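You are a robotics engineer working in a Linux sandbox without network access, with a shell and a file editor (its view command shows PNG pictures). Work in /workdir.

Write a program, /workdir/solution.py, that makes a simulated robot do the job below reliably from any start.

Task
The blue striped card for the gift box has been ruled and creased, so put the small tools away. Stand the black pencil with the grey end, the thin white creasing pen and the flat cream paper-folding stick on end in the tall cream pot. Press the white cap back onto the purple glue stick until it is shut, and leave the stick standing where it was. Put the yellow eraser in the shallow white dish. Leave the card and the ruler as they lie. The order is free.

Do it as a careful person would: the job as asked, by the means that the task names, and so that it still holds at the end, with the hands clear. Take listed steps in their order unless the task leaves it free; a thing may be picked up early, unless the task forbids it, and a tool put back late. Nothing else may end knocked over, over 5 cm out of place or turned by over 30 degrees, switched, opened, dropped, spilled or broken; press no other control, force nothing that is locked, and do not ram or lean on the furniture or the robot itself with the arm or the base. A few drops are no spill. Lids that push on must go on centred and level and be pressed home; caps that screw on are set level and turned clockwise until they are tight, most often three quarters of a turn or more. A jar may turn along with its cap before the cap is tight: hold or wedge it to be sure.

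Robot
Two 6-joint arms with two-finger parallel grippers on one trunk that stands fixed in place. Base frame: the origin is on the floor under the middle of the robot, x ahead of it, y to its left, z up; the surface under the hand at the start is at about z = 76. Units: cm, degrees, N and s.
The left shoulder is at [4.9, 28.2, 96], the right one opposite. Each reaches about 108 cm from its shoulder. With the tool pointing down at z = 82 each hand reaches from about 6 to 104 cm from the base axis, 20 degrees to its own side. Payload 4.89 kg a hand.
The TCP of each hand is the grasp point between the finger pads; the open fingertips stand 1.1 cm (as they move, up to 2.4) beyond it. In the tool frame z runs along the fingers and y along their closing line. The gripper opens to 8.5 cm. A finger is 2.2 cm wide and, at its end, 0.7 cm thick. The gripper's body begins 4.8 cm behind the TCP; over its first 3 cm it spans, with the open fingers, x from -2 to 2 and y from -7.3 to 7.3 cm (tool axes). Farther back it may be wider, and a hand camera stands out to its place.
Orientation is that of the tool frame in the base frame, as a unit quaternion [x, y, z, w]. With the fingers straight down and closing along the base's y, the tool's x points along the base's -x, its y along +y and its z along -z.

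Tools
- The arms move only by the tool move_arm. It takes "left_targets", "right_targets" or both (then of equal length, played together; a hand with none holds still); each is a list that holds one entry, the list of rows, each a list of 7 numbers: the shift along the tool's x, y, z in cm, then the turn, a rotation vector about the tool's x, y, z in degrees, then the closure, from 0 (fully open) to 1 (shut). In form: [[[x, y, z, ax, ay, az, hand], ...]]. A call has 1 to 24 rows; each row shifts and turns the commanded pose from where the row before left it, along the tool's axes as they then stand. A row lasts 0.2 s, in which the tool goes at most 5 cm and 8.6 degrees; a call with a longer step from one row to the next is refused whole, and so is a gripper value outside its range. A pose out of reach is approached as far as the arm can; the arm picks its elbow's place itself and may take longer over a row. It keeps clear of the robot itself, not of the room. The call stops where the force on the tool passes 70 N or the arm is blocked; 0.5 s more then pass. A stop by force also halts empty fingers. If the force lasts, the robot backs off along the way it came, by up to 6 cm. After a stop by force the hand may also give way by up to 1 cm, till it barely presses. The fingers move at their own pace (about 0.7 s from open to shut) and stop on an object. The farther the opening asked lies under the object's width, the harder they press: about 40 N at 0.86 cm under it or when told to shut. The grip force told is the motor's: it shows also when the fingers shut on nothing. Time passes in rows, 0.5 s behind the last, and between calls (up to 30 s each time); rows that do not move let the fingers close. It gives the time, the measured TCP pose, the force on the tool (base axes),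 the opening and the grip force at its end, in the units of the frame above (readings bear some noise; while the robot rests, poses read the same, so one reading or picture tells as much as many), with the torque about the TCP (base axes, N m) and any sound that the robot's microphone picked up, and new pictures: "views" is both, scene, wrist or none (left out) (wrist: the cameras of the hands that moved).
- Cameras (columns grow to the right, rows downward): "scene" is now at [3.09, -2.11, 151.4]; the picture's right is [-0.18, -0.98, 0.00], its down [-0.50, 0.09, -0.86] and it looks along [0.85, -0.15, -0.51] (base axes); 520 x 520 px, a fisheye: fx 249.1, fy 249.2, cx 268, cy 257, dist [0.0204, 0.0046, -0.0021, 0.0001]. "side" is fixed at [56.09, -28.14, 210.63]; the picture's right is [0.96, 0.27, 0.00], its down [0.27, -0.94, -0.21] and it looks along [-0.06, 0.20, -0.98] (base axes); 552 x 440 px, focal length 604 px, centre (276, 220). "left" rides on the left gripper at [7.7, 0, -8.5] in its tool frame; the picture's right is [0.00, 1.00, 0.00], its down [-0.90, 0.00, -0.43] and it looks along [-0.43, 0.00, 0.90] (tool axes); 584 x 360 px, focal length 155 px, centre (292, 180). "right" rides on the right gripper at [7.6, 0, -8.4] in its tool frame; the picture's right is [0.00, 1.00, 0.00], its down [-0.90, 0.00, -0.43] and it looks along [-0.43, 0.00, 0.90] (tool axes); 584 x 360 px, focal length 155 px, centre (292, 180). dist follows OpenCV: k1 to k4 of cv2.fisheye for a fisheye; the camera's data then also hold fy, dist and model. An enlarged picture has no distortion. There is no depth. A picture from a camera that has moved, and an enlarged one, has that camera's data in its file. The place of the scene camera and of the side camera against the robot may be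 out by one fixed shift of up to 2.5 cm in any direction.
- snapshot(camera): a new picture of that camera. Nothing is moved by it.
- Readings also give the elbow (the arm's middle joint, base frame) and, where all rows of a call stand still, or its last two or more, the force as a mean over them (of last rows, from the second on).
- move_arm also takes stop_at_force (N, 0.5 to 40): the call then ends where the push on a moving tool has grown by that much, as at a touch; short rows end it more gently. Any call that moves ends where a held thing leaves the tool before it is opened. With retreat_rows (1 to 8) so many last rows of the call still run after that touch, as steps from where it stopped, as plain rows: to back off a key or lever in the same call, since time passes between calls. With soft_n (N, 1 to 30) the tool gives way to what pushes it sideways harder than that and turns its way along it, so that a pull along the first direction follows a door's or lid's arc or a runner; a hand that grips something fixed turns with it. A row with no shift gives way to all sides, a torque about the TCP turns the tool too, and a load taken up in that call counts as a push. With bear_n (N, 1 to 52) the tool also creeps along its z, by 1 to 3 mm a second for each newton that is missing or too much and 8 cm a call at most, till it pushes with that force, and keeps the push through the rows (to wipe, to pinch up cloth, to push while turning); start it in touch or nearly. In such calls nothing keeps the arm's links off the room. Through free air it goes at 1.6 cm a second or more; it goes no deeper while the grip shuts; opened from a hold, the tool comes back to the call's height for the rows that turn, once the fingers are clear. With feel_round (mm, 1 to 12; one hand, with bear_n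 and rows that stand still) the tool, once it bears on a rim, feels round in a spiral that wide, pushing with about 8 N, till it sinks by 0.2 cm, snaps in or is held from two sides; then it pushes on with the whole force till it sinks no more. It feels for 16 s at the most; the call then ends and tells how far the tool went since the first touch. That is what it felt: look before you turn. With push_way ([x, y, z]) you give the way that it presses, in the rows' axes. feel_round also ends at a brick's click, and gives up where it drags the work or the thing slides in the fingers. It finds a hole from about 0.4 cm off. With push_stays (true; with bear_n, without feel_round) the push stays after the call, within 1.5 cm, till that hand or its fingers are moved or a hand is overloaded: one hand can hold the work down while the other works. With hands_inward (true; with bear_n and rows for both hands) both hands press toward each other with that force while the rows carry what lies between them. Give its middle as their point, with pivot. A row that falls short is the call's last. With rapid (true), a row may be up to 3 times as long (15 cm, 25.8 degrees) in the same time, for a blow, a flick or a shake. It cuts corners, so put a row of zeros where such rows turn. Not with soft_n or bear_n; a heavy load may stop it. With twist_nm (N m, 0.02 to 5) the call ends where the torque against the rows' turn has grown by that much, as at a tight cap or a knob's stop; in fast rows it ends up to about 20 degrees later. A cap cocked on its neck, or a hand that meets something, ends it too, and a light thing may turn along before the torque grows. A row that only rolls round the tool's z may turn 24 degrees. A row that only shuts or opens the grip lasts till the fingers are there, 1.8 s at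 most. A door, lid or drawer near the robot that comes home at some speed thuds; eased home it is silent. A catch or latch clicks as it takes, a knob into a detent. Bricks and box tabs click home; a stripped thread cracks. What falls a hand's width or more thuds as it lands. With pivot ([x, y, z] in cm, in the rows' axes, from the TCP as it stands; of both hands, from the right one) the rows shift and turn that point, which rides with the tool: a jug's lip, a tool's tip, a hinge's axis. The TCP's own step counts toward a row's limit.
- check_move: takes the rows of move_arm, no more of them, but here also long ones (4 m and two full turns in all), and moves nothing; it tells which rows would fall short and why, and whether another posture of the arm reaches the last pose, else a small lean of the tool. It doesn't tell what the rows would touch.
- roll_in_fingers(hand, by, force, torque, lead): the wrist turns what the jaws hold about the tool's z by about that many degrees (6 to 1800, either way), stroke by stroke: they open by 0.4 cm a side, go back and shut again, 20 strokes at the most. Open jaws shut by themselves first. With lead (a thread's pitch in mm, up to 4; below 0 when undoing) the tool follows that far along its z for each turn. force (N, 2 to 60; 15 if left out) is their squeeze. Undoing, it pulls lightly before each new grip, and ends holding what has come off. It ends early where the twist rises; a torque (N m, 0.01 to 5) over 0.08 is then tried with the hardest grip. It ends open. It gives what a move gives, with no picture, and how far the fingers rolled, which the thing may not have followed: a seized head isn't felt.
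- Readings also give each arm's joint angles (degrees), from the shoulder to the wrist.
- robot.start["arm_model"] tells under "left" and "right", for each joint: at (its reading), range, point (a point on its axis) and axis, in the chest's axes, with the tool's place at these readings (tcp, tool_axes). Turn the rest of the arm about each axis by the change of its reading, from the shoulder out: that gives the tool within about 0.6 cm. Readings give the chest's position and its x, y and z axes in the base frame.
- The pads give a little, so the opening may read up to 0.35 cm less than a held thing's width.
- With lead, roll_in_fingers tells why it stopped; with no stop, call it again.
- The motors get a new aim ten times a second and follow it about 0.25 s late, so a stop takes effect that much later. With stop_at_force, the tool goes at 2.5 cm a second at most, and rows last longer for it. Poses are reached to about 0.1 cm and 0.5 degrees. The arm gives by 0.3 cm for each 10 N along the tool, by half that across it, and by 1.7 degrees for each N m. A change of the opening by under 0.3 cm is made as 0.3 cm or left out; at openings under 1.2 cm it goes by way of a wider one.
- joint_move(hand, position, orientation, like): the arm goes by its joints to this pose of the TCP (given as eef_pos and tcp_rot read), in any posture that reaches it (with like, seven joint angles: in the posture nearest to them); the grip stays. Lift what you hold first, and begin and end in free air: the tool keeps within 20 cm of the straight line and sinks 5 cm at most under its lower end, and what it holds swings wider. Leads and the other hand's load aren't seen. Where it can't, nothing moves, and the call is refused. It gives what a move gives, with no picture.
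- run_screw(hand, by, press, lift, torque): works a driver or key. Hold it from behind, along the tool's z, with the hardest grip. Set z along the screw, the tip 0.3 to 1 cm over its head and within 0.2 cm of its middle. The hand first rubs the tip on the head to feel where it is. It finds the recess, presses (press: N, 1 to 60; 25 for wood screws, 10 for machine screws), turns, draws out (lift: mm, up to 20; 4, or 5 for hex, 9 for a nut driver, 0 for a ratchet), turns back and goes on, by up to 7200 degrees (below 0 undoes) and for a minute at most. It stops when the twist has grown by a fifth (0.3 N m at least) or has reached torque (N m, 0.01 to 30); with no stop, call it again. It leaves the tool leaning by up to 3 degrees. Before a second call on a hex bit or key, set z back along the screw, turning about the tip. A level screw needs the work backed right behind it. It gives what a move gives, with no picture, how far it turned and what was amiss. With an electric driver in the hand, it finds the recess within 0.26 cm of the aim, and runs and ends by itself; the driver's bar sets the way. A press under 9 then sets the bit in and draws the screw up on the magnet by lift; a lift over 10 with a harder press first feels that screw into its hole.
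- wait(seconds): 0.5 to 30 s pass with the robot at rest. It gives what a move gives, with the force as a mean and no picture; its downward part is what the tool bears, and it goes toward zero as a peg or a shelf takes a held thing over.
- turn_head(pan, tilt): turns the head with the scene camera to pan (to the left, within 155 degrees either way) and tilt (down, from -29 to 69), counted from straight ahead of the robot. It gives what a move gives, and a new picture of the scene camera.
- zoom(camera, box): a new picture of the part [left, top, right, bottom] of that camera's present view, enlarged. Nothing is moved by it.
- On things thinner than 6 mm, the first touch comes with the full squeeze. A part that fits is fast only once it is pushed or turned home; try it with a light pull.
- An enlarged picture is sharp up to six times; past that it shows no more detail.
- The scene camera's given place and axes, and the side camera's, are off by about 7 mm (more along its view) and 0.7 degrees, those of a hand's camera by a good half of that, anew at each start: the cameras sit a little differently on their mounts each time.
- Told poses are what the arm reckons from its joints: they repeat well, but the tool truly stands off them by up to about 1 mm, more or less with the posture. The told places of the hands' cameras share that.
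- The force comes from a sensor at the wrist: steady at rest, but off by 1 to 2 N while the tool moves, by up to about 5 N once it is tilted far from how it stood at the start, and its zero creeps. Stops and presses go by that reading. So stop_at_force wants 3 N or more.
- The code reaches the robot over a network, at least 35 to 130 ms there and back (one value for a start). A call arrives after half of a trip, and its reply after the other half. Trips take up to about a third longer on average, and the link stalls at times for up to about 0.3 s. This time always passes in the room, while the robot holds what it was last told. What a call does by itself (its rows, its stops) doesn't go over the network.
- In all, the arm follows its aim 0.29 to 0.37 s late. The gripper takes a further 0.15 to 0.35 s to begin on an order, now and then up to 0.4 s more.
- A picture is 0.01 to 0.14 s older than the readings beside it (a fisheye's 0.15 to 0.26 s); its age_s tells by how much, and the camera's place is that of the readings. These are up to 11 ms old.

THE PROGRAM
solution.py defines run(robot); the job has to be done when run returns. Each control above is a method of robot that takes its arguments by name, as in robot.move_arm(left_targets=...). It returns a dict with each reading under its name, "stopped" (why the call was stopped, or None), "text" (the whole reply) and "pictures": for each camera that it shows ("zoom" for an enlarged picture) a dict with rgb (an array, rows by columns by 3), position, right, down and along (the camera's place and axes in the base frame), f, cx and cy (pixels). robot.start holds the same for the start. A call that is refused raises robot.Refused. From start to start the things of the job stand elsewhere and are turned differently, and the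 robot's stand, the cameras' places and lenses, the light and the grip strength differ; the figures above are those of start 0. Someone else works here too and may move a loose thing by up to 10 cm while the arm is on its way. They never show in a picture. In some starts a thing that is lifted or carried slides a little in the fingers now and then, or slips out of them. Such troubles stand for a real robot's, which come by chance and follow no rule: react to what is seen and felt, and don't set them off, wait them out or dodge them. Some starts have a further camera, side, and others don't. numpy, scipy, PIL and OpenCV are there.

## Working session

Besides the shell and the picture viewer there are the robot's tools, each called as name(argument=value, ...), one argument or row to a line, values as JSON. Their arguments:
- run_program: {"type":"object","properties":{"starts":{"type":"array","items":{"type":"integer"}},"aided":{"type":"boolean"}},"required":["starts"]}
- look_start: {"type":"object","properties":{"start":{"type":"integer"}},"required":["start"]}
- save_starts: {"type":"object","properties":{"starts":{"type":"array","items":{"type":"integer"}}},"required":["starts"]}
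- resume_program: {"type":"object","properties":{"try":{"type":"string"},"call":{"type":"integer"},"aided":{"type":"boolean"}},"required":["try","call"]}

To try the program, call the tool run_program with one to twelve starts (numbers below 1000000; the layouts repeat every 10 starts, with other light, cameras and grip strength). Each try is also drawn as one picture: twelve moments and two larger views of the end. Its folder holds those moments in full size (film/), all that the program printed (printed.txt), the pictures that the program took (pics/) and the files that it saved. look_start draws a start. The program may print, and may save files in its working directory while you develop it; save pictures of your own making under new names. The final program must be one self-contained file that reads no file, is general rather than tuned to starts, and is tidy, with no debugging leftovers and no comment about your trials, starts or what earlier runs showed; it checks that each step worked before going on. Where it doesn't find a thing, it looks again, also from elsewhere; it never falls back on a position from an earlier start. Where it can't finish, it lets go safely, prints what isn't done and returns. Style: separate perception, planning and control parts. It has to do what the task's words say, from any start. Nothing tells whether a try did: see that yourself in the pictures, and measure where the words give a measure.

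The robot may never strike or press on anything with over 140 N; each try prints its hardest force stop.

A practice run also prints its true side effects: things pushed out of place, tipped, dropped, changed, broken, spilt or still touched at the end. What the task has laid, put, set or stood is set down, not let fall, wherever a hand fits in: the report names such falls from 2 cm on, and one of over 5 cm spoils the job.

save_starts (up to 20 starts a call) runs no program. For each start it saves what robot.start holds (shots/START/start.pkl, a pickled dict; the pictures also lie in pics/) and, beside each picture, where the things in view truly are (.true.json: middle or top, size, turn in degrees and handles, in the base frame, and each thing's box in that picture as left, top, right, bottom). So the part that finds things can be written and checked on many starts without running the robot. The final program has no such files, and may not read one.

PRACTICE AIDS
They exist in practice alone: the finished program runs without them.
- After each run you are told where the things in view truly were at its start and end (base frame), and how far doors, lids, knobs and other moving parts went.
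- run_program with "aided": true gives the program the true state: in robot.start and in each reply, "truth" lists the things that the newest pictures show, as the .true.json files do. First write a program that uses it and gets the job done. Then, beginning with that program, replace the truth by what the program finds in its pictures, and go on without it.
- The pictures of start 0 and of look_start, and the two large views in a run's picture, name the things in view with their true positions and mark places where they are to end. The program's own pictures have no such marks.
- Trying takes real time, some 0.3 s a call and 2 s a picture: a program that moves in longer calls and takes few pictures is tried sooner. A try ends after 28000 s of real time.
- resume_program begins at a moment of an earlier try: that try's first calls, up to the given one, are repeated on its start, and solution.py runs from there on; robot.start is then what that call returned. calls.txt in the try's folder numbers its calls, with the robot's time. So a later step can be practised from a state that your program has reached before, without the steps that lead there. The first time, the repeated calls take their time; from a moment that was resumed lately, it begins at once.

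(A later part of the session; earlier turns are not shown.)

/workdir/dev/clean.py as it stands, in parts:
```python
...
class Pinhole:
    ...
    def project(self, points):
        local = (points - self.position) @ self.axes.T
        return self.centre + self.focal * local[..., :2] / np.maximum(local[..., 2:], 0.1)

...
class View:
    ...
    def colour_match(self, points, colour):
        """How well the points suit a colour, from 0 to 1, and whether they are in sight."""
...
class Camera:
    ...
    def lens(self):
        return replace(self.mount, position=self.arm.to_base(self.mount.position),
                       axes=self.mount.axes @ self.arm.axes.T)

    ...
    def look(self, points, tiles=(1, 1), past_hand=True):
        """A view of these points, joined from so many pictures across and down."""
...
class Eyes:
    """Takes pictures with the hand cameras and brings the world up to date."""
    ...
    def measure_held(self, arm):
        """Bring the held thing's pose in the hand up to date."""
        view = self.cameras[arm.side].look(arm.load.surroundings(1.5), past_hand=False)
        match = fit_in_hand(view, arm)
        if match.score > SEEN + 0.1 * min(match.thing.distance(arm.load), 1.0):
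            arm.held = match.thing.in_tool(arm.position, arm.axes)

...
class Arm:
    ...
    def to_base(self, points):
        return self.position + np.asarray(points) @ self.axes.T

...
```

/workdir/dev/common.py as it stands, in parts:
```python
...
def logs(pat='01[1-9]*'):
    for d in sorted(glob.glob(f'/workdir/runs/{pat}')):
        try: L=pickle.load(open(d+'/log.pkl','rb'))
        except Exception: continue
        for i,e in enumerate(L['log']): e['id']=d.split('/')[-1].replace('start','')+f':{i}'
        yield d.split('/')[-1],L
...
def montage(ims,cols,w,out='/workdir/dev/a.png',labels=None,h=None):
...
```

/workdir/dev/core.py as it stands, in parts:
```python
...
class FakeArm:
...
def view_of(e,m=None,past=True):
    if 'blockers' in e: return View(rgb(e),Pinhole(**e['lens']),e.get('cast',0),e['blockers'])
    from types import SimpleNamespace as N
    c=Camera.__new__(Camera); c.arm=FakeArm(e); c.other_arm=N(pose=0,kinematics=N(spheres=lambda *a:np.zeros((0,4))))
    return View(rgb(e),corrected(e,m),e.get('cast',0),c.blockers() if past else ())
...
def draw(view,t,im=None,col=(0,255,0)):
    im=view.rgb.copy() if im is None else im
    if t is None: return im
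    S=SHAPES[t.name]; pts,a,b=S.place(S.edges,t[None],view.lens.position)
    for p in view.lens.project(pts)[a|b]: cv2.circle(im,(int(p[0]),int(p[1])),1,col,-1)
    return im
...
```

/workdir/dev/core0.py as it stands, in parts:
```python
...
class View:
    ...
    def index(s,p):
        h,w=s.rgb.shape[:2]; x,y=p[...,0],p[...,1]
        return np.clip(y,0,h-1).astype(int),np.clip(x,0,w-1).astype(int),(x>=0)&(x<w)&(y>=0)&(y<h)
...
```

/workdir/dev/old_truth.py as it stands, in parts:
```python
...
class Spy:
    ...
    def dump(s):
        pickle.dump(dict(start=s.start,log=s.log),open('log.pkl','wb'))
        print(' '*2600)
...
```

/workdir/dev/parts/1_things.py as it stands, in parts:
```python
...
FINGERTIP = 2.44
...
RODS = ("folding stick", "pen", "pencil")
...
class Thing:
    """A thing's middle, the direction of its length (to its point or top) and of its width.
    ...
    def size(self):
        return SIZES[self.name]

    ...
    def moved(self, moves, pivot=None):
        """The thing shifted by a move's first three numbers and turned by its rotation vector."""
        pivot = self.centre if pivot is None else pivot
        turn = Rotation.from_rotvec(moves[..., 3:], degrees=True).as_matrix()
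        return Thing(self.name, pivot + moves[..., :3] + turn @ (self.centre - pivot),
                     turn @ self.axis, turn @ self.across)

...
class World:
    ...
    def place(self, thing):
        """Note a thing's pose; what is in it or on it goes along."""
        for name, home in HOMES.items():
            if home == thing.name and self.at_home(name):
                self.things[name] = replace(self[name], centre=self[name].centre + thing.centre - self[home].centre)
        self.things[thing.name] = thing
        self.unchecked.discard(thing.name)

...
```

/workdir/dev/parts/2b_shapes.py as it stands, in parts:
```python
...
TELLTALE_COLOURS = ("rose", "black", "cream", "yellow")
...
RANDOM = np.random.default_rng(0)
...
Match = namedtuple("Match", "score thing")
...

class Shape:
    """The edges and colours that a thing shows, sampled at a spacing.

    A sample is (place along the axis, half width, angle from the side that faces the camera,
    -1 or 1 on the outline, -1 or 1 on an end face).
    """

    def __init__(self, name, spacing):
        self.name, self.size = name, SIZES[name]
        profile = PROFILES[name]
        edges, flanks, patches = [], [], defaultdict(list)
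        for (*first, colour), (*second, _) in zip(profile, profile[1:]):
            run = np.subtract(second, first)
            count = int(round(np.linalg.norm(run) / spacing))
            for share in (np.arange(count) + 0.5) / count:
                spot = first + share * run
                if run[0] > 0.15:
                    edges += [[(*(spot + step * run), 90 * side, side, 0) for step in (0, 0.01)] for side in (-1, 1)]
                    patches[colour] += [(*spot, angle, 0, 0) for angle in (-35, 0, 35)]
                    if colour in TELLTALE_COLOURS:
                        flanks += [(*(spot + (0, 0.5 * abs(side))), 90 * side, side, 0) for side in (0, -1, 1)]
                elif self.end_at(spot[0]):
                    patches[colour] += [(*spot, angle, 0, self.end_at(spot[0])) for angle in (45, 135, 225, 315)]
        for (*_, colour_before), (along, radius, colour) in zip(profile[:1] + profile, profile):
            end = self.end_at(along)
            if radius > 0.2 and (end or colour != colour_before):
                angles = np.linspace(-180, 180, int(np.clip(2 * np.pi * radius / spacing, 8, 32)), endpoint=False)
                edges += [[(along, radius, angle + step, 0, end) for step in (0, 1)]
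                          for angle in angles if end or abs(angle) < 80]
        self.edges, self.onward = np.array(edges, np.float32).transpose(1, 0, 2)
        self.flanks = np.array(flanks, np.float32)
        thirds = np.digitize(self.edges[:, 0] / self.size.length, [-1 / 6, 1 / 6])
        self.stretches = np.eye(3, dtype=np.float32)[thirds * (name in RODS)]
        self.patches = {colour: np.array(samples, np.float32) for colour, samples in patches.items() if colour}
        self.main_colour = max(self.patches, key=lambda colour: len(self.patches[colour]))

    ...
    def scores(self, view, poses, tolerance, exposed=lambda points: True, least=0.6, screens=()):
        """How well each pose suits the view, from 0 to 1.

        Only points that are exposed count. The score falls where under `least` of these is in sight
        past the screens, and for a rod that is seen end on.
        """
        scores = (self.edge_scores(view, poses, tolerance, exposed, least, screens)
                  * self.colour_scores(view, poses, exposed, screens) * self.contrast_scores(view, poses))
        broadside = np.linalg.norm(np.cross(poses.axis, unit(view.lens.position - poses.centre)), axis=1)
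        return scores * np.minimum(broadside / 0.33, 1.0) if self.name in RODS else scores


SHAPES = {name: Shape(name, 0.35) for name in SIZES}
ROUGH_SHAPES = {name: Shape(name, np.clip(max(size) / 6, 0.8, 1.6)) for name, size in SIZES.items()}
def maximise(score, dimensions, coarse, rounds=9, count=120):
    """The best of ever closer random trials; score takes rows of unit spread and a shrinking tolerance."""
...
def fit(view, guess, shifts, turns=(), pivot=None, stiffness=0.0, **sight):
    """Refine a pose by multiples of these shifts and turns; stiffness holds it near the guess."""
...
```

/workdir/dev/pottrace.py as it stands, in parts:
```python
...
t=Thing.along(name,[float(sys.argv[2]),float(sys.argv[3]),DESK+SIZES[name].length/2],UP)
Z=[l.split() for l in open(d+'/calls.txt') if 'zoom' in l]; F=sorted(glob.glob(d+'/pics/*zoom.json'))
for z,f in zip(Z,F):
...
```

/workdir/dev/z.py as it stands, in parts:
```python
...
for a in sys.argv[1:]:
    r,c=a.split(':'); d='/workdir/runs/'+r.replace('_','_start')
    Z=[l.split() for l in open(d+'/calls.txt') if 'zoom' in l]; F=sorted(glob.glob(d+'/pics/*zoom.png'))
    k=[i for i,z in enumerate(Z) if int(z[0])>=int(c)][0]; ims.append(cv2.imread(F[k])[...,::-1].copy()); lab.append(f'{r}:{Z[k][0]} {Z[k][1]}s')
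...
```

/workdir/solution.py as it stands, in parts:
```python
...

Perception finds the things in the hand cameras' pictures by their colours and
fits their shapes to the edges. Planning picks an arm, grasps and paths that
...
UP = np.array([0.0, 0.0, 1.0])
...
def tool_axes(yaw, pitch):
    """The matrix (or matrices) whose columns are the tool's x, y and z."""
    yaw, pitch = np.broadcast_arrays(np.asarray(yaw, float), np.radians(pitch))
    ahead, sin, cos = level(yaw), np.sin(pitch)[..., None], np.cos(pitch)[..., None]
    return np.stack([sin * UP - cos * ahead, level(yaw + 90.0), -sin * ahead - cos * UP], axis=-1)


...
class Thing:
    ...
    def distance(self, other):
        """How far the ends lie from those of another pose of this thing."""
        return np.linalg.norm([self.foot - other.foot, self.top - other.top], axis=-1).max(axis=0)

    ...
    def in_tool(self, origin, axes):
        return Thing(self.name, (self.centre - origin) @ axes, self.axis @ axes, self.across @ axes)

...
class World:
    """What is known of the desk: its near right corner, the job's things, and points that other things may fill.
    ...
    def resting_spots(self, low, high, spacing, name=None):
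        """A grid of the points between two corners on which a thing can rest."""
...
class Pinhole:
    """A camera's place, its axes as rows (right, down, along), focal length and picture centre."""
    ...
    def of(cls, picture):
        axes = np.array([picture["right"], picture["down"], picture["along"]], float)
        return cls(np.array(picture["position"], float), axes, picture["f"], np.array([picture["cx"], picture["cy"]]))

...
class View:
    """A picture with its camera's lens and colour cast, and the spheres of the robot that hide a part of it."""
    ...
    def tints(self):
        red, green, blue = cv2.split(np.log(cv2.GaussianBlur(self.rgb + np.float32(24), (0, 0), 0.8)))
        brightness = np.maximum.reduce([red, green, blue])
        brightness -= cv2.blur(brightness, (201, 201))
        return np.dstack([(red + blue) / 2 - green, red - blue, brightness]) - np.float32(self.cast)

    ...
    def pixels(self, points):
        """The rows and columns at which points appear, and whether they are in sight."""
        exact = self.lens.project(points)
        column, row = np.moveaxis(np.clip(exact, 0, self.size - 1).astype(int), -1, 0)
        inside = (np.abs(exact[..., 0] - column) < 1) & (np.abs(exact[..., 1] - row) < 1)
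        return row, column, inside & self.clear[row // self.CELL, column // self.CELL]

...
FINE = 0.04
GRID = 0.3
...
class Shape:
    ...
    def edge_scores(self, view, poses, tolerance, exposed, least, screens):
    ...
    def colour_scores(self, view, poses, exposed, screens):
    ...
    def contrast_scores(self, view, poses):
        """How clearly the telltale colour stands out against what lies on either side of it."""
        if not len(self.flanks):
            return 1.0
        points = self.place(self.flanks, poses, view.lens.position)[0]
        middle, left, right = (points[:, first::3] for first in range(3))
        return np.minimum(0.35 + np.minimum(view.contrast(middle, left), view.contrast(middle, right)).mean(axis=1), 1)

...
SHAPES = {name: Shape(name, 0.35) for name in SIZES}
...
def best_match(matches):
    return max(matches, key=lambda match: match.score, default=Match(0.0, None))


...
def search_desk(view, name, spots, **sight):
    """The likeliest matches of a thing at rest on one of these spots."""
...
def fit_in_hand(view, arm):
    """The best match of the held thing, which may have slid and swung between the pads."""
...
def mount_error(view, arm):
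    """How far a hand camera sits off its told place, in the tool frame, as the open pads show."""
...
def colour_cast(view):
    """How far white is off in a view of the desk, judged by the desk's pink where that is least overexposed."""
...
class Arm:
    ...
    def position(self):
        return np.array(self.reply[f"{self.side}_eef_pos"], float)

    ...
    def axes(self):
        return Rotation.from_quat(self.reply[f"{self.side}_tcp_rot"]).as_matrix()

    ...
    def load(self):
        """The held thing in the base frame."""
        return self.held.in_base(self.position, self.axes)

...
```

```bash
cd /workdir/dev; export OMP_NUM_THREADS=1 OPENBLAS_NUM_THREADS=1; cp -r parts parts_v4; cp ../solution.py final_v2.py; cat t_held.py; cat > plain.py <<'E'
# views of a plain run, rebuilt from its zoom pictures
from core import *
np.set_printoptions(precision=2,suppress=True,linewidth=200)
S0=pickle.load(open('/workdir/shots/0/start.pkl','rb'))
def _m(side):
    L=Pinhole.of(S0['pictures'][side]); A=Rotation.from_quat(S0[side+'_tcp_rot']).as_matrix()
    return (L.position-S0[side+'_eef_pos'])@A, L.axes@A
class Plain:
    def __init__(s,r):
        d='/workdir/runs/'+r.replace('_','_start')
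        Z=[int(l.split()[0]) for l in open(d+'/calls.txt') if 'zoom' in l]; s.F=dict(zip(Z,sorted(glob.glob(d+'/pics/*zoom.json'))))
        s.corr={};s.cast={};s.mount={}
        for side,a,b in(('left',Z[0],Z[1]),('right',Z[2],Z[3])):
            L=Pinhole.of(json.load(open(s.F[a]))); A=tool_axes(0,-22.); P=np.array([42,30 if side=='left' else -30,128.])
            s.mount[side]=((L.position-P)@A,L.axes@A); s.corr[side]=np.zeros(3); s.cast[side]=0
            s.corr[side]=mount_error(s.view(a,side),s.arm(a,side,8.51)); s.cast[side]=colour_cast(s.view(b,side))
    def arm(s,c,side,gap=1.0,held=None):
        L=Pinhole.of(json.load(open(s.F[c]))); p,M=s.mount[side]; A=L.axes.T@M
        return FakeArm(dict(tool=(L.position-A@p,A,gap),held=held and vars(held),side=side))
    def view(s,c,side):
        L=Pinhole.of(json.load(open(s.F[c]))); L=replace(L,position=L.position+s.arm(c,side).axes@s.corr[side])
        return View(cv2.imread(s.F[c][:-4]+'png')[...,::-1].copy(),L,s.cast[side],())
def parts(v,t):
    S=SHAPES[t.name]; T=lambda p:True
    return np.array([S.edge_scores(v,t[None],FINE,T,0.6,())[0],S.colour_scores(v,t[None],T,())[0],np.ravel(S.contrast_scores(v,t[None]))[0]])
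E
cat > t3.py <<'E'
from plain import *
P=Plain('028_2505'); print(P.corr,P.cast)
for side in('right','left'):
    v=P.view(182,side); w=World(); w.corner=np.array([20,-80.])
    m=best_match(search_desk(v,'folding stick',w.resting_spots(np.array([70,-17.]),np.array([82,-5.]),GRID)))
    print(side,m.score,m.thing.centre,P.arm(182,side).position)
    a=P.arm(189,side); held=m.thing.in_tool(a.position-3*UP,a.axes); ims=[]
    for c in(189,199,211):
        a=P.arm(c,side,1.7,held); v=P.view(c,side); m=fit_in_hand(v,a); h=m.thing.in_tool(a.position,a.axes)
        print(c,round(m.score,2),parts(v,m.thing),h.centre,h.axis,'dist',round(h.distance(held),2),'old',parts(v,a.load))
        r,cc,_=v.pixels(np.linspace(m.thing.foot,m.thing.top,9)[1:-1]); print(v.tints[r,cc].T)
        if c==189: held=h
E
python t3.py
```

```text
from core import *
np.set_printoptions(suppress=True,linewidth=160)
R=defaultdict(list); bad=[]
for run,L in logs(sys.argv[1]):
    m=pad_errors(L)
    for k,e in enumerate(L['log']):
        if e['tag'][0]!='held': continue
        n=e['tag'][1]
        if n=='eraser' or n in RODS and e['truth'][n]['foot_top_z'][0]<77.5 and e['truth'][n]['centre'][2]>82: continue
        v=view_of(e,m[e['side']],False)
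        for pert in(0,1):
            a=FakeArm(e); a.to_base=lambda p,a=a: a.position+np.array(p)@a.axes.T; h0=a.held
            if pert: a.held=a.held.moved(np.r_[a.held.axis*RANDOM.choice([-1,1])*RANDOM.uniform(0.2,0.7),0,RANDOM.normal(0,8),0],np.array([0,0,2.]))
            sc,t=fit_in_hand(v,a); err=(t.centre-e['truth'][n]['centre'])@a.axes; ang=np.degrees(np.cross(h0.axis,t.axis@a.axes)[1])
            R[n,pert].append((sc,*err,ang))
            if sc<0.45 or np.abs(err).max()>0.5: bad.append((draw(v,t),f"{e['id'][4:]} {n[:4]} {pert} {sc:.2f} {err.round(1)} {ang:.0f}"))
for n,r in R.items():
    r=np.array(r); print(n,len(r),'score',np.percentile(r[:,0],(0,10,50)).round(2),'mean',r[:,1:9].mean(0).round(2),'sd',r[:,1:9].std(0).round(2),'max',np.abs(r[:,1:9]).max(0).round(2))
print([b[1] for b in bad])
{'left': array([ 0.07, -0.26, -0.8 ]), 'right': array([ 0.31, -0.18, -0.4 ])} {'left': array([0.  , 0.07, 0.  ]), 'right': array([0.01, 0.09, 0.  ])}
right 0.7752743897740831 [ 76.18 -11.06  76.3 ] [ 70.61 -12.89  82.73]
189 0.74 [0.76 0.97 1.  ] [ 4.64 -0.    4.37] [-0.92  0.01 -0.39] dist 0.76 old [0.57 0.94 1.  ]
[[-0.02 -0.01 -0.02 -0.02 -0.02 -0.02 -0.02]
 [ 0.11  0.12  0.13  0.14  0.14  0.14  0.13]
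 [ 0.05  0.05  0.06  0.11  0.2   0.22 -0.21]]
199 0.51 [0.73 0.69 1.  ] [4.21 0.   5.19] [-0.84  0.   -0.54] dist 2.09 old [0.48 0.6  1.  ]
[[ 0.03  0.04  0.05  0.04  0.03  0.04  0.1 ]
 [ 0.28  0.29  0.32  0.28  0.22  0.29  0.62]
 [-0.21 -0.18 -0.18 -0.05  0.13  0.03 -0.52]]
211 0.59 [0.8  0.74 1.  ] [4.75 0.01 5.91] [-0.76  0.   -0.65] dist 3.49 old [0.35 0.59 1.  ]
[[ 0.03  0.05  0.05  0.03  0.02  0.03  0.1 ]
 [ 0.28  0.28  0.29  0.27  0.24  0.24  0.57]
 [-0.22 -0.19 -0.16 -0.06  0.1   0.16 -0.34]]
left 0.7316794673696573 [ 75.79 -11.1   76.3 ] [ 70.49 -12.82  82.84]
189 0.75 [0.75 1.   1.  ] [4.41 0.02 4.16] [-0.93  0.   -0.38] dist 0.43 old [0.68 0.98 1.  ]
[[-0.02 -0.01 -0.02 -0.02 -0.02 -0.02 -0.02]
 [ 0.13  0.14  0.15  0.16  0.16  0.16  0.16]
 [ 0.05  0.05  0.06  0.11  0.21  0.22 -0.21]]
199 0.46 [0.75 0.61 1.  ] [3.94 0.02 4.94] [-0.85  0.   -0.52] dist 2.06 old [0.53 0.56 1.  ]
[[ 0.03  0.04  0.05  0.04  0.02  0.04  0.12]
 [ 0.3   0.31  0.34  0.29  0.25  0.32  0.62]
 [-0.21 -0.18 -0.17 -0.04  0.14  0.02 -0.51]]
211 0.56 [0.8 0.7 1. ] [4.57 0.03 5.55] [-0.75  0.   -0.66] dist 3.57 old [0.39 0.59 1.  ]
[[ 0.03  0.05  0.05  0.03  0.02  0.03  0.11]
 [ 0.31  0.31  0.31  0.3   0.25  0.26  0.62]
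 [-0.22 -0.2  -0.16 -0.06  0.1   0.16 -0.36]]
```

```bash
cd /workdir/dev; export OMP_NUM_THREADS=1 OPENBLAS_NUM_THREADS=1; cat > t_held2.py <<'E'
from plain import *
E=[]
for run,L in logs('0[12]*'):
    for e in L['log']:
        if 'blockers' in e and len(e['blockers'])==0 and e['held'] and e['held']['name'] in e['fresh']: E.append(e)
pickle.dump(E,open('held.pkl','wb')); print(len(E),Counter((e['id'][:3]) for e in E))
R=defaultdict(list)
for e in E:
    a=FakeArm(e); v=view_of(e); n=a.held.name; m=fit_in_hand(v,a); hang=abs(a.load.axis[2])>0.7
    err=(m.thing.centre-e['truth'][n]['centre'])@a.axes; e0=(a.load.centre-e['truth'][n]['centre'])@a.axes
    R[n,hang].append((m.score,*parts(v,m.thing),*err))
    if n in RODS and (np.linalg.norm(err)>0.6 or np.linalg.norm(e0)>0.7 or m.score<0.42): print(e['id'],n,hang,round(m.score,2),parts(v,m.thing),'old',round(parts(v,a.load).prod(),2),err,e0)
for n,r in sorted(R.items()):
    r=np.array(r); print(n,len(r),'score',np.percentile(r[:,0],(0,10,50)),'parts10',np.percentile(r[:,1:4],10,axis=0),'mean',r[:,4:].mean(0),'sd',r[:,4:].std(0))
E
python t_held2.py
```

```text
594 Counter({'018': 120, '022': 115, '019': 114, '014': 107, '016': 55, '015': 54, '013': 19, '017': 10})
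013_120:63 pen False 0.2 [0.73 0.28 1.  ] old 0.18 [-0.07  0.   -0.03] [-0.11 -0.03 -0.01]
013_121:122 pencil True 0.4 [0.59 0.69 1.  ] old 0.12 [ 0.21 -0.07 -0.09] [ 0.09  0.1  -0.02]
014_121:107 pen True 0.24 [0.59 0.41 1.  ] old 0.22 [-0.36  0.12 -0.32] [-0.27  0.12 -0.18]
014_121:148 pencil True 0.41 [0.6  0.69 1.  ] old 0.27 [ 0.18 -0.02 -0.1 ] [0.11 0.04 0.03]
014_122:178 pencil True 0.36 [0.63 0.57 1.  ] old 0.26 [ 0.2  -0.01 -0.03] [0.01 0.01 0.03]
014_123:91 pencil True 0.46 [0.62 0.74 1.  ] old 0.35 [ 0.42  0.02 -0.68] [-0.04  0.01 -0.02]
015_122:46 folding stick True 0.68 [0.84 0.8  1.  ] old 0.34 [0.36 0.   0.49] [ 0.44 -0.13  0.47]
015_124:64 pen True 0.57 [0.68 0.84 1.  ] old 0.2 [ 0.09  0.06 -0.28] [ 0.5   0.18 -0.73]
015_125:74 pen True 0.4 [0.76 0.52 1.  ] old 0.28 [ 0.09 -0.02  0.14] [ 0.07 -0.09  0.08]
016_129:45 folding stick True 0.69 [0.78 0.89 1.  ] old 0.45 [-0.35 -0.17 -0.7 ] [ 0.09 -0.09  0.17]
019_147:89 pencil True 0.55 [0.61 0.9  1.  ] old 0.16 [-3.72  0.05  2.18] [-0.06 -0.06 -0.2 ]
019_201:73 pen True 0.5 [0.81 0.62 1.  ] old 0.3 [-0.08  0.14 -0.33] [ 0.26  0.13 -0.68]
019_201:77 pen True 0.44 [0.73 0.6  1.  ] old 0.3 [-0.05  0.12 -0.25] [ 0.2   0.08 -0.73]
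019_201:81 pen True 0.71 [0.85 0.84 1.  ] old 0.24 [-0.06  0.22 -0.42] [ 0.1   0.09 -0.73]
019_205:74 pen True 0.25 [0.65 0.39 1.  ] old 0.18 [ 0.11 -0.2   0.1 ] [ 0.16 -0.08 -0.03]
019_209:78 pen True 0.3 [0.56 0.53 1.  ] old 0.09 [ 0.06  0.28 -0.23] [ 0.11 -0.01 -0.2 ]
022_300:93 pencil True 0.56 [0.7 0.8 1. ] old 0.18 [ 0.2   0.12 -0.61] [ 0.1   0.23 -0.01]
022_303:96 pen True 0.26 [0.49 0.54 1.  ] old 0.19 [ 0.08 -0.11  0.05] [ 0.14 -0.11 -0.17]
022_303:110 pencil True 0.25 [0.57 0.43 1.  ] old 0.1 [ 0.07 -0.14 -0.06] [0.02 0.01 0.01]
('cap', np.False_) 10 score [0.49 0.65 0.85] parts10 [0.76 0.72 1.  ] mean [-0.02 -0.    0.08] sd [0.13 0.07 0.12]
('cap', np.True_) 294 score [0.49 0.69 0.75] parts10 [0.7  0.97 1.  ] mean [-0.07  0.02  0.06] sd [0.16 0.09 0.17]
('folding stick', np.False_) 51 score [0.51 0.66 0.74] parts10 [0.72 0.9  1.  ] mean [ 0.04 -0.    0.04] sd [0.11 0.09 0.13]
('folding stick', np.True_) 45 score [0.46 0.58 0.66] parts10 [0.74 0.7  1.  ] mean [0.04 0.01 0.08] sd [0.12 0.06 0.18]
('pen', np.False_) 46 score [0.2  0.67 0.73] parts10 [0.74 0.87 1.  ] mean [0.01 0.05 0.  ] sd [0.11 0.15 0.09]
('pen', np.True_) 50 score [0.24 0.44 0.61] parts10 [0.67 0.59 1.  ] mean [-0.03  0.06 -0.11] sd [0.1  0.12 0.14]
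('pencil', np.False_) 52 score [0.48 0.61 0.76] parts10 [0.73 0.83 1.  ] mean [0.02 0.02 0.12] sd [0.11 0.1  0.11]
('pencil', np.True_) 46 score [0.25 0.43 0.6 ] parts10 [0.61 0.68 1.  ] mean [ 0.03 -0.01  0.02] sd [0.58 0.08 0.38]
```

```bash
cd /workdir/dev; export OMP_NUM_THREADS=1 OPENBLAS_NUM_THREADS=1; cat > t_held3.py <<'E'
# measure_held with a prior that is wrong by a swing and a slide
from plain import *
from types import SimpleNamespace as N
from multiprocessing import Pool
E=[e for e in pickle.load(open('held.pkl','rb')) if e['held']['name'] in RODS and abs(FakeArm(e).load.axis[2])>0.7]
for x in sys.argv[1:]: exec(open(x).read())
def one(k):
    e=E[k]; v=view_of(e); out=[]; rng=np.random.default_rng(k)
    for sw in(0,0,6,12,22):
        a=FakeArm(e); a.held=a.held.moved(np.r_[a.held.axis*rng.normal(0,0.35)*(sw>0),0,sw,0],np.array([0,0,FINGERTIP-0.5]))
        t=time.time(); Eyes.measure_held(N(cameras={a.side:N(look=lambda *p,**k:v)}),a)
        err=(a.load.centre-e['truth'][a.held.name]['centre'])@a.axes; h=Thing(**e['held']); way=h.axis*np.sign(h.axis[0])
        out.append((err@np.cross(way,[0,1,0]),time.time()-t))
    return out
R=np.array(Pool(2).map(one,range(len(E)))); names=np.array([e['held']['name'] for e in E])
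for n in RODS:
    r=np.abs(R[names==n,:,0]); print(n,len(r),'med',np.median(r,0),'>0.5',(r>0.5).sum(0),'>0.9',(r>0.9).sum(0))
print('time',R[...,1].mean().round(2),[(E[k]['id'],R[k,:,0].round(1).tolist()) for k in range(len(E)) if np.abs(R[k,:2,0]).max()>0.6])
E
python t_held3.py; python - <<'E'
from plain import *
E={e['id']:e for e in pickle.load(open('held.pkl','rb'))}
ids='019_147:89 014_123:91 016_129:45 022_303:96 022_303:110 019_205:74 014_121:107 022_300:93 019_209:78'.split()
ims=[]
for i in ids:
    e=E[i]; v=view_of(e); a=FakeArm(e); ims.append(draw(v,fit_in_hand(v,a).thing))
montage(ims,3,426,labels=ids)
E
```

```text
folding stick 45 med [0.08 0.09 0.11 0.14 0.15] >0.5 [2 0 2 5 9] >0.9 [0 0 0 3 4]
pen 50 med [0.08 0.09 0.22 0.4  0.41] >0.5 [ 2  2  9 22 24] >0.9 [ 0  0  3 13 21]
pencil 46 med [0.08 0.1  0.22 0.38 1.78] >0.5 [ 2  2 14 22 29] >0.9 [ 1  1  0 18 27]
time 0.48 [('013_121:122', [-0.1, 2.2, -0.6, -1.2, -2.1]), ('014_129:73', [-0.6, -0.3, -0.3, -0.4, -0.3]), ('019_147:89', [3.9, -0.2, -0.7, -1.1, -2.0]), ('019_201:73', [-0.7, -0.7, -1.2, -1.7, -2.4]), ('019_201:77', [-0.8, -0.8, -1.2, -1.7, -2.5]), ('022_300:93', [-0.6, -0.6, -0.7, -1.0, -2.1])]
```

View /workdir/dev/a.png

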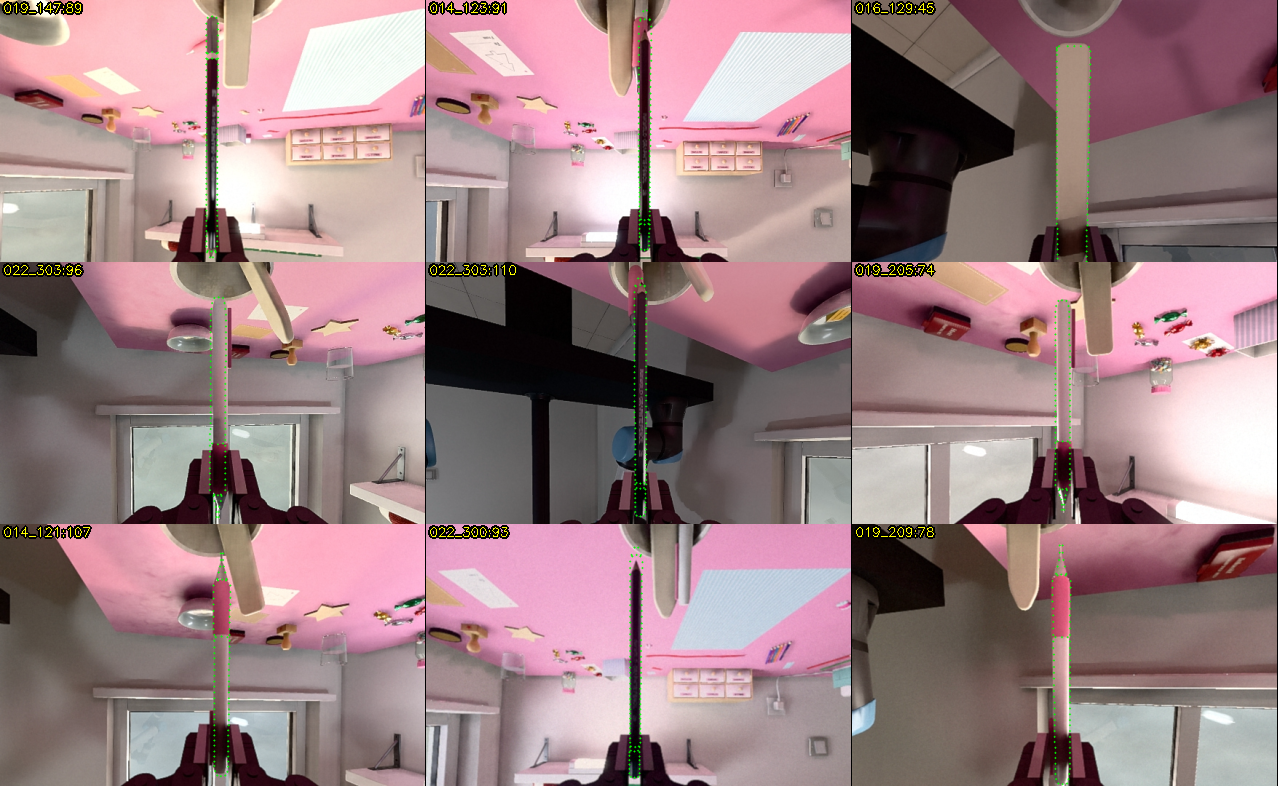

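```bash
cd /workdir/dev; export OMP_NUM_THREADS=1 OPENBLAS_NUM_THREADS=1; cat > x1.py <<'E'
import os
P=dict(sp=0.12,most=8,col=1.0,pr=0.006,sl=0.5,sw=9.0,lat=0.1,faint=0.2); P.update(eval('dict('+os.environ.get('P','')+')'))
src=open('parts/2b_shapes.py').read(); src=src[src.index('class Shape'):src.index('SHAPES = {')]
src=src.replace('class Shape','class Shape2').replace('int(round(np.linalg.norm(run) / spacing))','min(int(round(np.linalg.norm(run) / spacing)),P["most"])').replace('self.colour_scores(view, poses, exposed, screens) *','self.colour_scores(view, poses, exposed, screens)**P["col"] *')
exec(src); HS={n:Shape2(n,P['sp']) for n in RODS}
def fit_in_hand(view, arm):
    guess, y = arm.load, arm.axes[:, 1]
    grip, swing = arm.to_base([0, 0, FINGERTIP - 0.5]), np.degrees(0.1 / guess.size.length)
    n=np.cross(y,guess.axis)
    guess=fit(view,guess,[0.12*y],[1.5*swing*n],grip,0.005).thing
    moves=np.array([(*(P['sl']*guess.axis),0,0,0),(*(0.1*n),0,0,0),(0,0,0,*(P['sw']*y)),(*(0.04*y),0,0,0),(0,0,0,*(0.4*swing*n))])
    S=HS[guess.name]
    def score(t,tol): return S.scores(view,guess.moved(t@moves,grip),tol)*(1-P['pr']*2*(t**2).sum(1))
    T=RANDOM.normal(size=(3000,5))*[1.3,1,1.6,0,0]; t0=T[np.argmax(score(T,0.06))]
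    sc=np.array([0.3,0.5,0.2,1,1])
    t=t0+sc*maximise(lambda t,tol:score(t0+sc*t,tol),5,0.08)
    return Match(score(t[None],FINE)[0],guess.moved(t@moves,grip))
def mh(self,arm):
    m=fit_in_hand(self.cameras[arm.side].look(),arm)
    if m.score>P['faint']: arm.held=m.thing.in_tool(arm.position,arm.axes)
Eyes.measure_held=mh
E
for p in "" "col=0.5" ; do echo "== $p"; P=$p python t_held3.py x1.py; done
```

```text
== 
folding stick 45 med [0.09 0.09 0.09 0.1  0.28] >0.5 [ 0  1  1  2 18] >0.9 [ 0  0  0  1 16]
pen 50 med [0.09 0.08 0.1  0.17 0.21] >0.5 [ 0  0  2  2 10] >0.9 [0 0 0 0 5]
pencil 46 med [0.1  0.1  0.1  0.16 0.23] >0.5 [ 9  9  9 12 15] >0.9 [ 5  5  6  7 11]
time 0.18 [('014_121:148', [-1.6, -2.0, -1.7, -2.2, -1.7]), ('014_123:91', [-2.6, -2.2, -3.1, -2.2, -1.1]), ('015_124:127', [-1.2, -1.1, -2.3, -1.6, -2.2]), ('019_200:97', [-0.7, -0.7, -0.7, -0.7, -0.7]), ('019_202:88', [-0.7, -0.7, -0.5, -0.6, -0.1]), ('022_300:93', [-1.4, -1.4, -1.5, -1.4, -1.9]), ('022_301:76', [-0.6, -0.6, -0.6, -1.3, -0.9]), ('022_303:110', [-1.8, -2.0, -2.0, -1.3, -1.8]), ('022_308:73', [-0.9, -0.8, -0.8, -0.7, -0.7])]
== col=0.5
folding stick 45 med [0.12 0.07 0.11 0.11 0.26] >0.5 [ 1  1  4  5 19] >0.9 [ 0  0  1  2 15]
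pen 50 med [0.09 0.07 0.09 0.16 0.21] >0.5 [ 0  0  3  2 11] >0.9 [0 0 0 1 9]
pencil 46 med [0.08 0.08 0.09 0.14 0.19] >0.5 [ 2  2  5  9 14] >0.9 [ 1  1  1  5 10]
time 0.18 [('022_301:76', [-0.6, -0.6, -0.6, -1.3, -0.8]), ('022_303:110', [-2.0, -2.0, -2.0, -1.3, -1.4])]
```

```bash
cd /workdir/dev; export OMP_NUM_THREADS=1 OPENBLAS_NUM_THREADS=1; python - <<'E'
from plain import *
E={e['id']:e for e in pickle.load(open('held.pkl','rb'))}
ids='014_121:148 014_123:91 015_124:127 019_200:97 019_202:88 022_300:93 022_301:76 022_303:110 022_308:73'.split()
ims=[]
for i in ids:
    e=E[i]; v=view_of(e); a=FakeArm(e); t=replace(a.load,centre=np.array(e['truth']['pencil']['centre'])); c=int(v.lens.project(t.centre)[0]); ims+= [v.rgb[:,c-22:c+22],draw(v,t)[:,c-22:c+22]]
montage(ims,18,70,labels=[x for i in ids for x in (i[4:],'')])
# tints of each patch colour on hanging rods
R=defaultdict(list)
for e in E.values():
    a=FakeArm(e); n=a.held.name
    if n in RODS and abs(a.load.axis[2])>0.7:
        v=view_of(e); t=fit(v,replace(a.load,centre=np.array(e['truth'][n]['centre'])),[0.1*a.axes[:,1],0.1*a.load.axis],[0.4*np.cross(a.axes[:,1],a.load.axis)],stiffness=0.005).thing; S=SHAPES[n]
        for col,s in S.patches.items():
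            p,sf,ef=S.place(s,t[None],v.lens.position); k=sf[0]&(s[:,4]==0); r,c,_=v.pixels(p[0][k]); R[n,col,bool(t.axis[2]<0)].append((*np.median(v.tints[r,c],0),v.colour_match(p[0][k],col)[0].mean()))
for k,r in sorted(R.items()): r=np.array(r); print(k,len(r),*[np.percentile(r[:,j],(3,50,97)) for j in range(4)])
E
```

```text
('folding stick', 'cream', False) 19 [-0.04  0.    0.05] [0.18 0.22 0.31] [-0.36 -0.13  0.31] [0.7  0.79 0.9 ]
('folding stick', 'cream', True) 26 [-0.05 -0.    0.04] [0.15 0.23 0.33] [-0.39 -0.24  0.05] [0.49 0.8  0.89]
('pen', 'rose', False) 12 [0.29 0.41 0.58] [0.3  0.43 0.49] [-1.13 -0.85 -0.6 ] [0.33 0.45 0.76]
('pen', 'rose', True) 38 [0.31 0.44 0.55] [0.32 0.4  0.5 ] [-0.38 -0.15  0.57] [0.9 1.  1. ]
('pen', 'white', False) 12 [0.02 0.05 0.11] [0.04 0.11 0.16] [-0.26 -0.07  0.5 ] [0.24 0.9  1.  ]
('pen', 'white', True) 38 [0.   0.04 0.11] [0.04 0.11 0.2 ] [-0.41 -0.16  0.66] [0.29 0.72 0.77]
('pencil', 'black', False) 20 [0.06 0.11 0.23] [-0.01  0.05  0.22] [-1.36 -1.08 -0.57] [0.59 0.92 0.99]
('pencil', 'black', True) 26 [0.12 0.21 0.37] [-0.06  0.13  0.36] [-1.34 -1.11 -0.47] [0.39 0.8  0.98]
('pencil', 'grey', False) 20 [0.06 0.12 0.22] [-0.1  -0.02  0.19] [-1.05 -0.68 -0.25] [0.04 0.68 1.  ]
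('pencil', 'grey', True) 26 [-0.02  0.01  0.05] [-0.15 -0.03  0.07] [-1.45 -1.03 -0.15] [0.61 0.83 1.  ]
('pencil', 'mirrored white', False) 20 [-0.01  0.03  0.1 ] [0.08 0.16 0.32] [-0.48  0.09  0.49] [0.34 0.88 1.  ]
('pencil', 'mirrored white', True) 26 [-0.    0.18  0.27] [0.06 0.27 0.48] [-0.77 -0.28  0.17] [0.08 0.48 0.83]
```

View /workdir/dev/a.png

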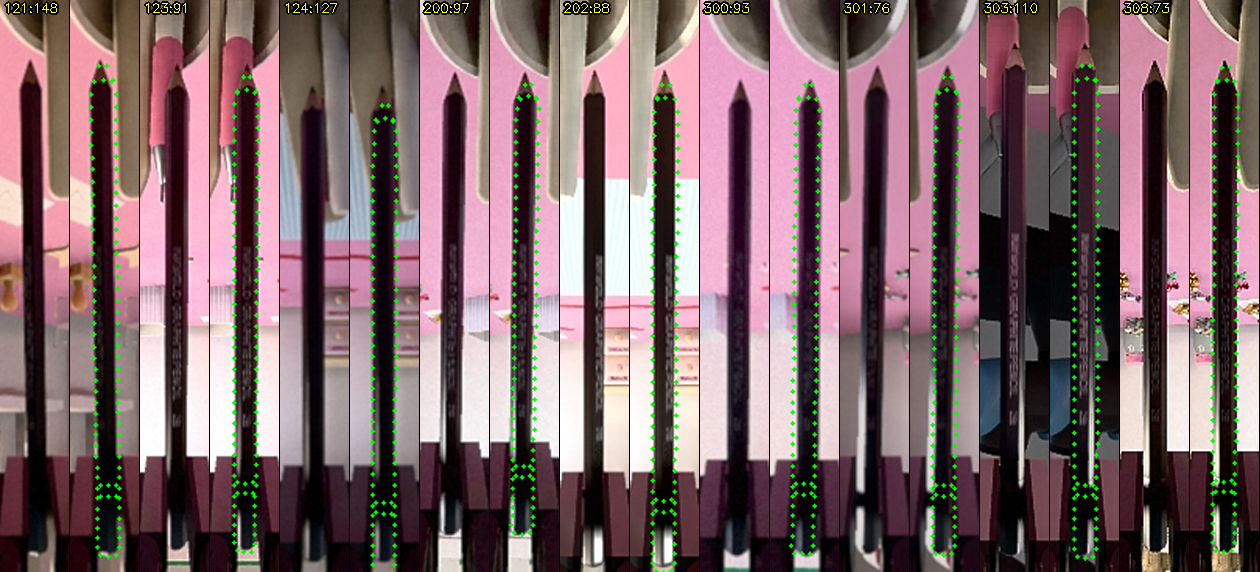

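```bash
cd /workdir/dev; export OMP_NUM_THREADS=1 OPENBLAS_NUM_THREADS=1; cat > x1.py <<'E'
import os
P=dict(sp=0.12,most=8,pr=0.006,sl=0.5,sw=9.0,faint=0.2,gr=1.0,n=3000,tol=0.06); P.update(eval('dict('+os.environ.get('P','')+')'))
src=open('parts_v4/2b_shapes.py').read(); src=src[src.index('class Shape'):src.index('SHAPES = {')]
src=src.replace('class Shape','class Shape2').replace('int(round(np.linalg.norm(run) / spacing))','min(int(round(np.linalg.norm(run) / spacing)),P["most"])').replace('patches.items() if colour}','patches.items() if colour in TELLTALE_COLOURS}')
exec(src); HS={n:Shape2(n,P['sp']) for n in RODS}
def fit_in_hand(view, arm):
    guess, y = arm.load, arm.axes[:, 1]
    grip, swing = arm.to_base([0, 0, FINGERTIP - 0.5]), np.degrees(0.1 / guess.size.length)
    n=np.cross(y,guess.axis); ex=lambda p:np.linalg.norm(p-grip,axis=-1)>P['gr']
    guess=fit(view,guess,[0.12*y],[1.5*swing*n],grip,0.005).thing
    moves=np.array([(*(P['sl']*guess.axis),0,0,0),(*(0.1*n),0,0,0),(0,0,0,*(P['sw']*y)),(*(0.06*y),0,0,0),(0,0,0,*(0.6*swing*n))])
    S=HS[guess.name]
    def score(t,tol): return S.scores(view,guess.moved(t@moves,grip),tol,ex)-P['pr']*(t**2).sum(1)
    T=RANDOM.normal(size=(P['n'],5))*[1.3,1,1.6,0.5,0.5]; t0=T[np.argmax(score(T,P['tol']))]
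    sc=np.array([0.3,0.5,0.3,1,1])
    t=t0+sc*maximise(lambda t,tol:score(t0+sc*t,tol),5,0.08)
    return Match(score(t[None],FINE)[0],guess.moved(t@moves,grip))
def mh(self,arm):
    m=fit_in_hand(self.cameras[arm.side].look(),arm)
    if m.score>P['faint']: arm.held=m.thing.in_tool(arm.position,arm.axes)
Eyes.measure_held=mh
E
for p in "" "gr=0" "gr=1.4" "most=16" "pr=0.003" "pr=0.003,most=16,tol=0.04"; do echo "== $p"; P=$p python t_held3.py x1.py | cut -c1-250; done
```

```text
== 
folding stick 45 med [0.1  0.08 0.08 0.11 0.25] >0.5 [ 3  1  3  2 13] >0.9 [ 0  0  1  1 12]
pen 50 med [0.07 0.07 0.08 0.1  0.16] >0.5 [0 0 0 1 6] >0.9 [0 0 0 1 5]
pencil 46 med [0.07 0.07 0.08 0.09 0.16] >0.5 [0 2 0 2 4] >0.9 [0 2 0 0 4]
time 0.17 [('014_121:148', [0.2, 2.3, 0.2, 0.2, 0.2]), ('014_123:91', [0.0, 3.3, 0.0, -0.3, 0.1]), ('019_208:43', [0.9, 0.2, 0.9, 0.9, 0.3]), ('022_147:63', [0.6, -0.2, 0.1, -0.3, -0.2]), ('022_209:46', [0.0, 0.7, -0.0, -0.1, -0.1]), ('022_304:48', [
== gr=0
folding stick 45 med [0.11 0.08 0.07 0.1  0.21] >0.5 [ 1  0  1  0 14] >0.9 [ 0  0  0  0 12]
pen 50 med [0.06 0.07 0.08 0.1  0.17] >0.5 [0 0 0 1 8] >0.9 [0 0 0 1 6]
pencil 46 med [0.08 0.08 0.09 0.15 0.16] >0.5 [2 3 2 5 6] >0.9 [2 3 1 0 3]
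time 0.17 [('014_121:148', [0.2, 2.3, 2.1, 0.2, -0.4]), ('014_123:91', [-0.4, 3.3, -0.3, -0.4, 0.1]), ('014_128:86', [2.7, 0.1, 0.1, -0.7, -0.6]), ('022_147:63', [0.6, -0.2, 0.1, -0.3, -0.2]), ('022_303:110', [-0.9, -1.0, -0.7, -0.8, -1.1])]
== gr=1.4
folding stick 45 med [0.11 0.11 0.09 0.12 0.18] >0.5 [ 8  7  7  6 15] >0.9 [ 0  1  0  1 13]
pen 50 med [0.07 0.07 0.09 0.11 0.16] >0.5 [1 1 1 1 6] >0.9 [1 0 1 1 5]
pencil 46 med [0.09 0.09 0.08 0.12 0.16] >0.5 [8 7 5 5 4] >0.9 [1 1 1 0 2]
time 0.18 [('014_121:148', [2.8, 2.5, 2.2, 0.2, 0.1]), ('015_122:46', [0.8, 0.9, 0.9, 0.1, -1.8]), ('016_130:93', [0.0, 0.6, 0.0, -0.2, -0.2]), ('019_201:59', [0.6, 0.7, 0.5, 0.4, -2.1]), ('019_203:44', [0.3, 0.9, 0.9, 0.9, -0.0]), ('019_205:74', [0.
== most=16
folding stick 45 med [0.1  0.08 0.09 0.11 0.19] >0.5 [ 2  0  6  4 17] >0.9 [ 0  0  0  1 14]
pen 50 med [0.08 0.08 0.08 0.08 0.13] >0.5 [0 0 0 0 7] >0.9 [0 0 0 0 5]
pencil 46 med [0.08 0.09 0.08 0.09 0.13] >0.5 [4 4 3 2 3] >0.9 [3 3 2 1 2]
time 0.23 [('013_121:122', [2.0, 2.0, 2.9, 0.1, 0.2]), ('014_121:148', [2.8, 2.5, 2.4, 0.2, 0.1]), ('014_123:91', [-0.3, 3.3, 0.0, -0.3, 0.1]), ('014_128:86', [2.8, 0.0, 0.0, -0.1, 0.0]), ('019_147:89', [-0.0, 0.9, 0.8, -0.0, 0.7]), ('022_147:63', [0
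== pr=0.003
folding stick 45 med [0.12 0.12 0.1  0.11 0.17] >0.5 [ 4  4  6  3 11] >0.9 [ 0  0  2  0 10]
pen 50 med [0.07 0.07 0.08 0.09 0.12] >0.5 [1 0 0 1 3] >0.9 [0 0 0 0 2]
pencil 46 med [0.08 0.09 0.09 0.1  0.15] >0.5 [2 2 1 2 6] >0.9 [2 2 1 1 4]
time 0.17 [('014_121:148', [2.8, 2.9, 2.4, 0.1, 0.2]), ('014_123:91', [0.0, 3.3, 0.0, -0.3, 0.1]), ('014_128:86', [3.9, 0.0, 0.0, 2.9, 0.1]), ('019_201:59', [0.7, 0.7, 0.7, 0.0, -0.1]), ('019_205:74', [0.8, 0.0, 0.0, -0.0, 0.1]), ('019_208:43', [0.8,
== pr=0.003,most=16,tol=0.04
folding stick 45 med [0.1  0.1  0.09 0.11 0.19] >0.5 [ 2  1  7  3 16] >0.9 [ 0  0  1  1 14]
pen 50 med [0.06 0.08 0.09 0.09 0.13] >0.5 [0 0 0 1 6] >0.9 [0 0 0 0 5]
pencil 46 med [0.09 0.09 0.08 0.12 0.14] >0.5 [7 7 6 6 4] >0.9 [6 6 4 3 3]
time 0.22 [('013_121:122', [3.0, 2.4, 3.0, 0.1, 0.2]), ('014_121:148', [2.9, 3.0, 2.4, 2.6, 0.0]), ('014_122:178', [3.0, 1.5, 0.1, 0.1, 0.1]), ('014_123:91', [3.6, 3.1, 0.0, -0.3, 0.1]), ('014_128:86', [2.8, 3.8, -0.0, 2.8, 0.2]), ('019_147:89', [0.0
```

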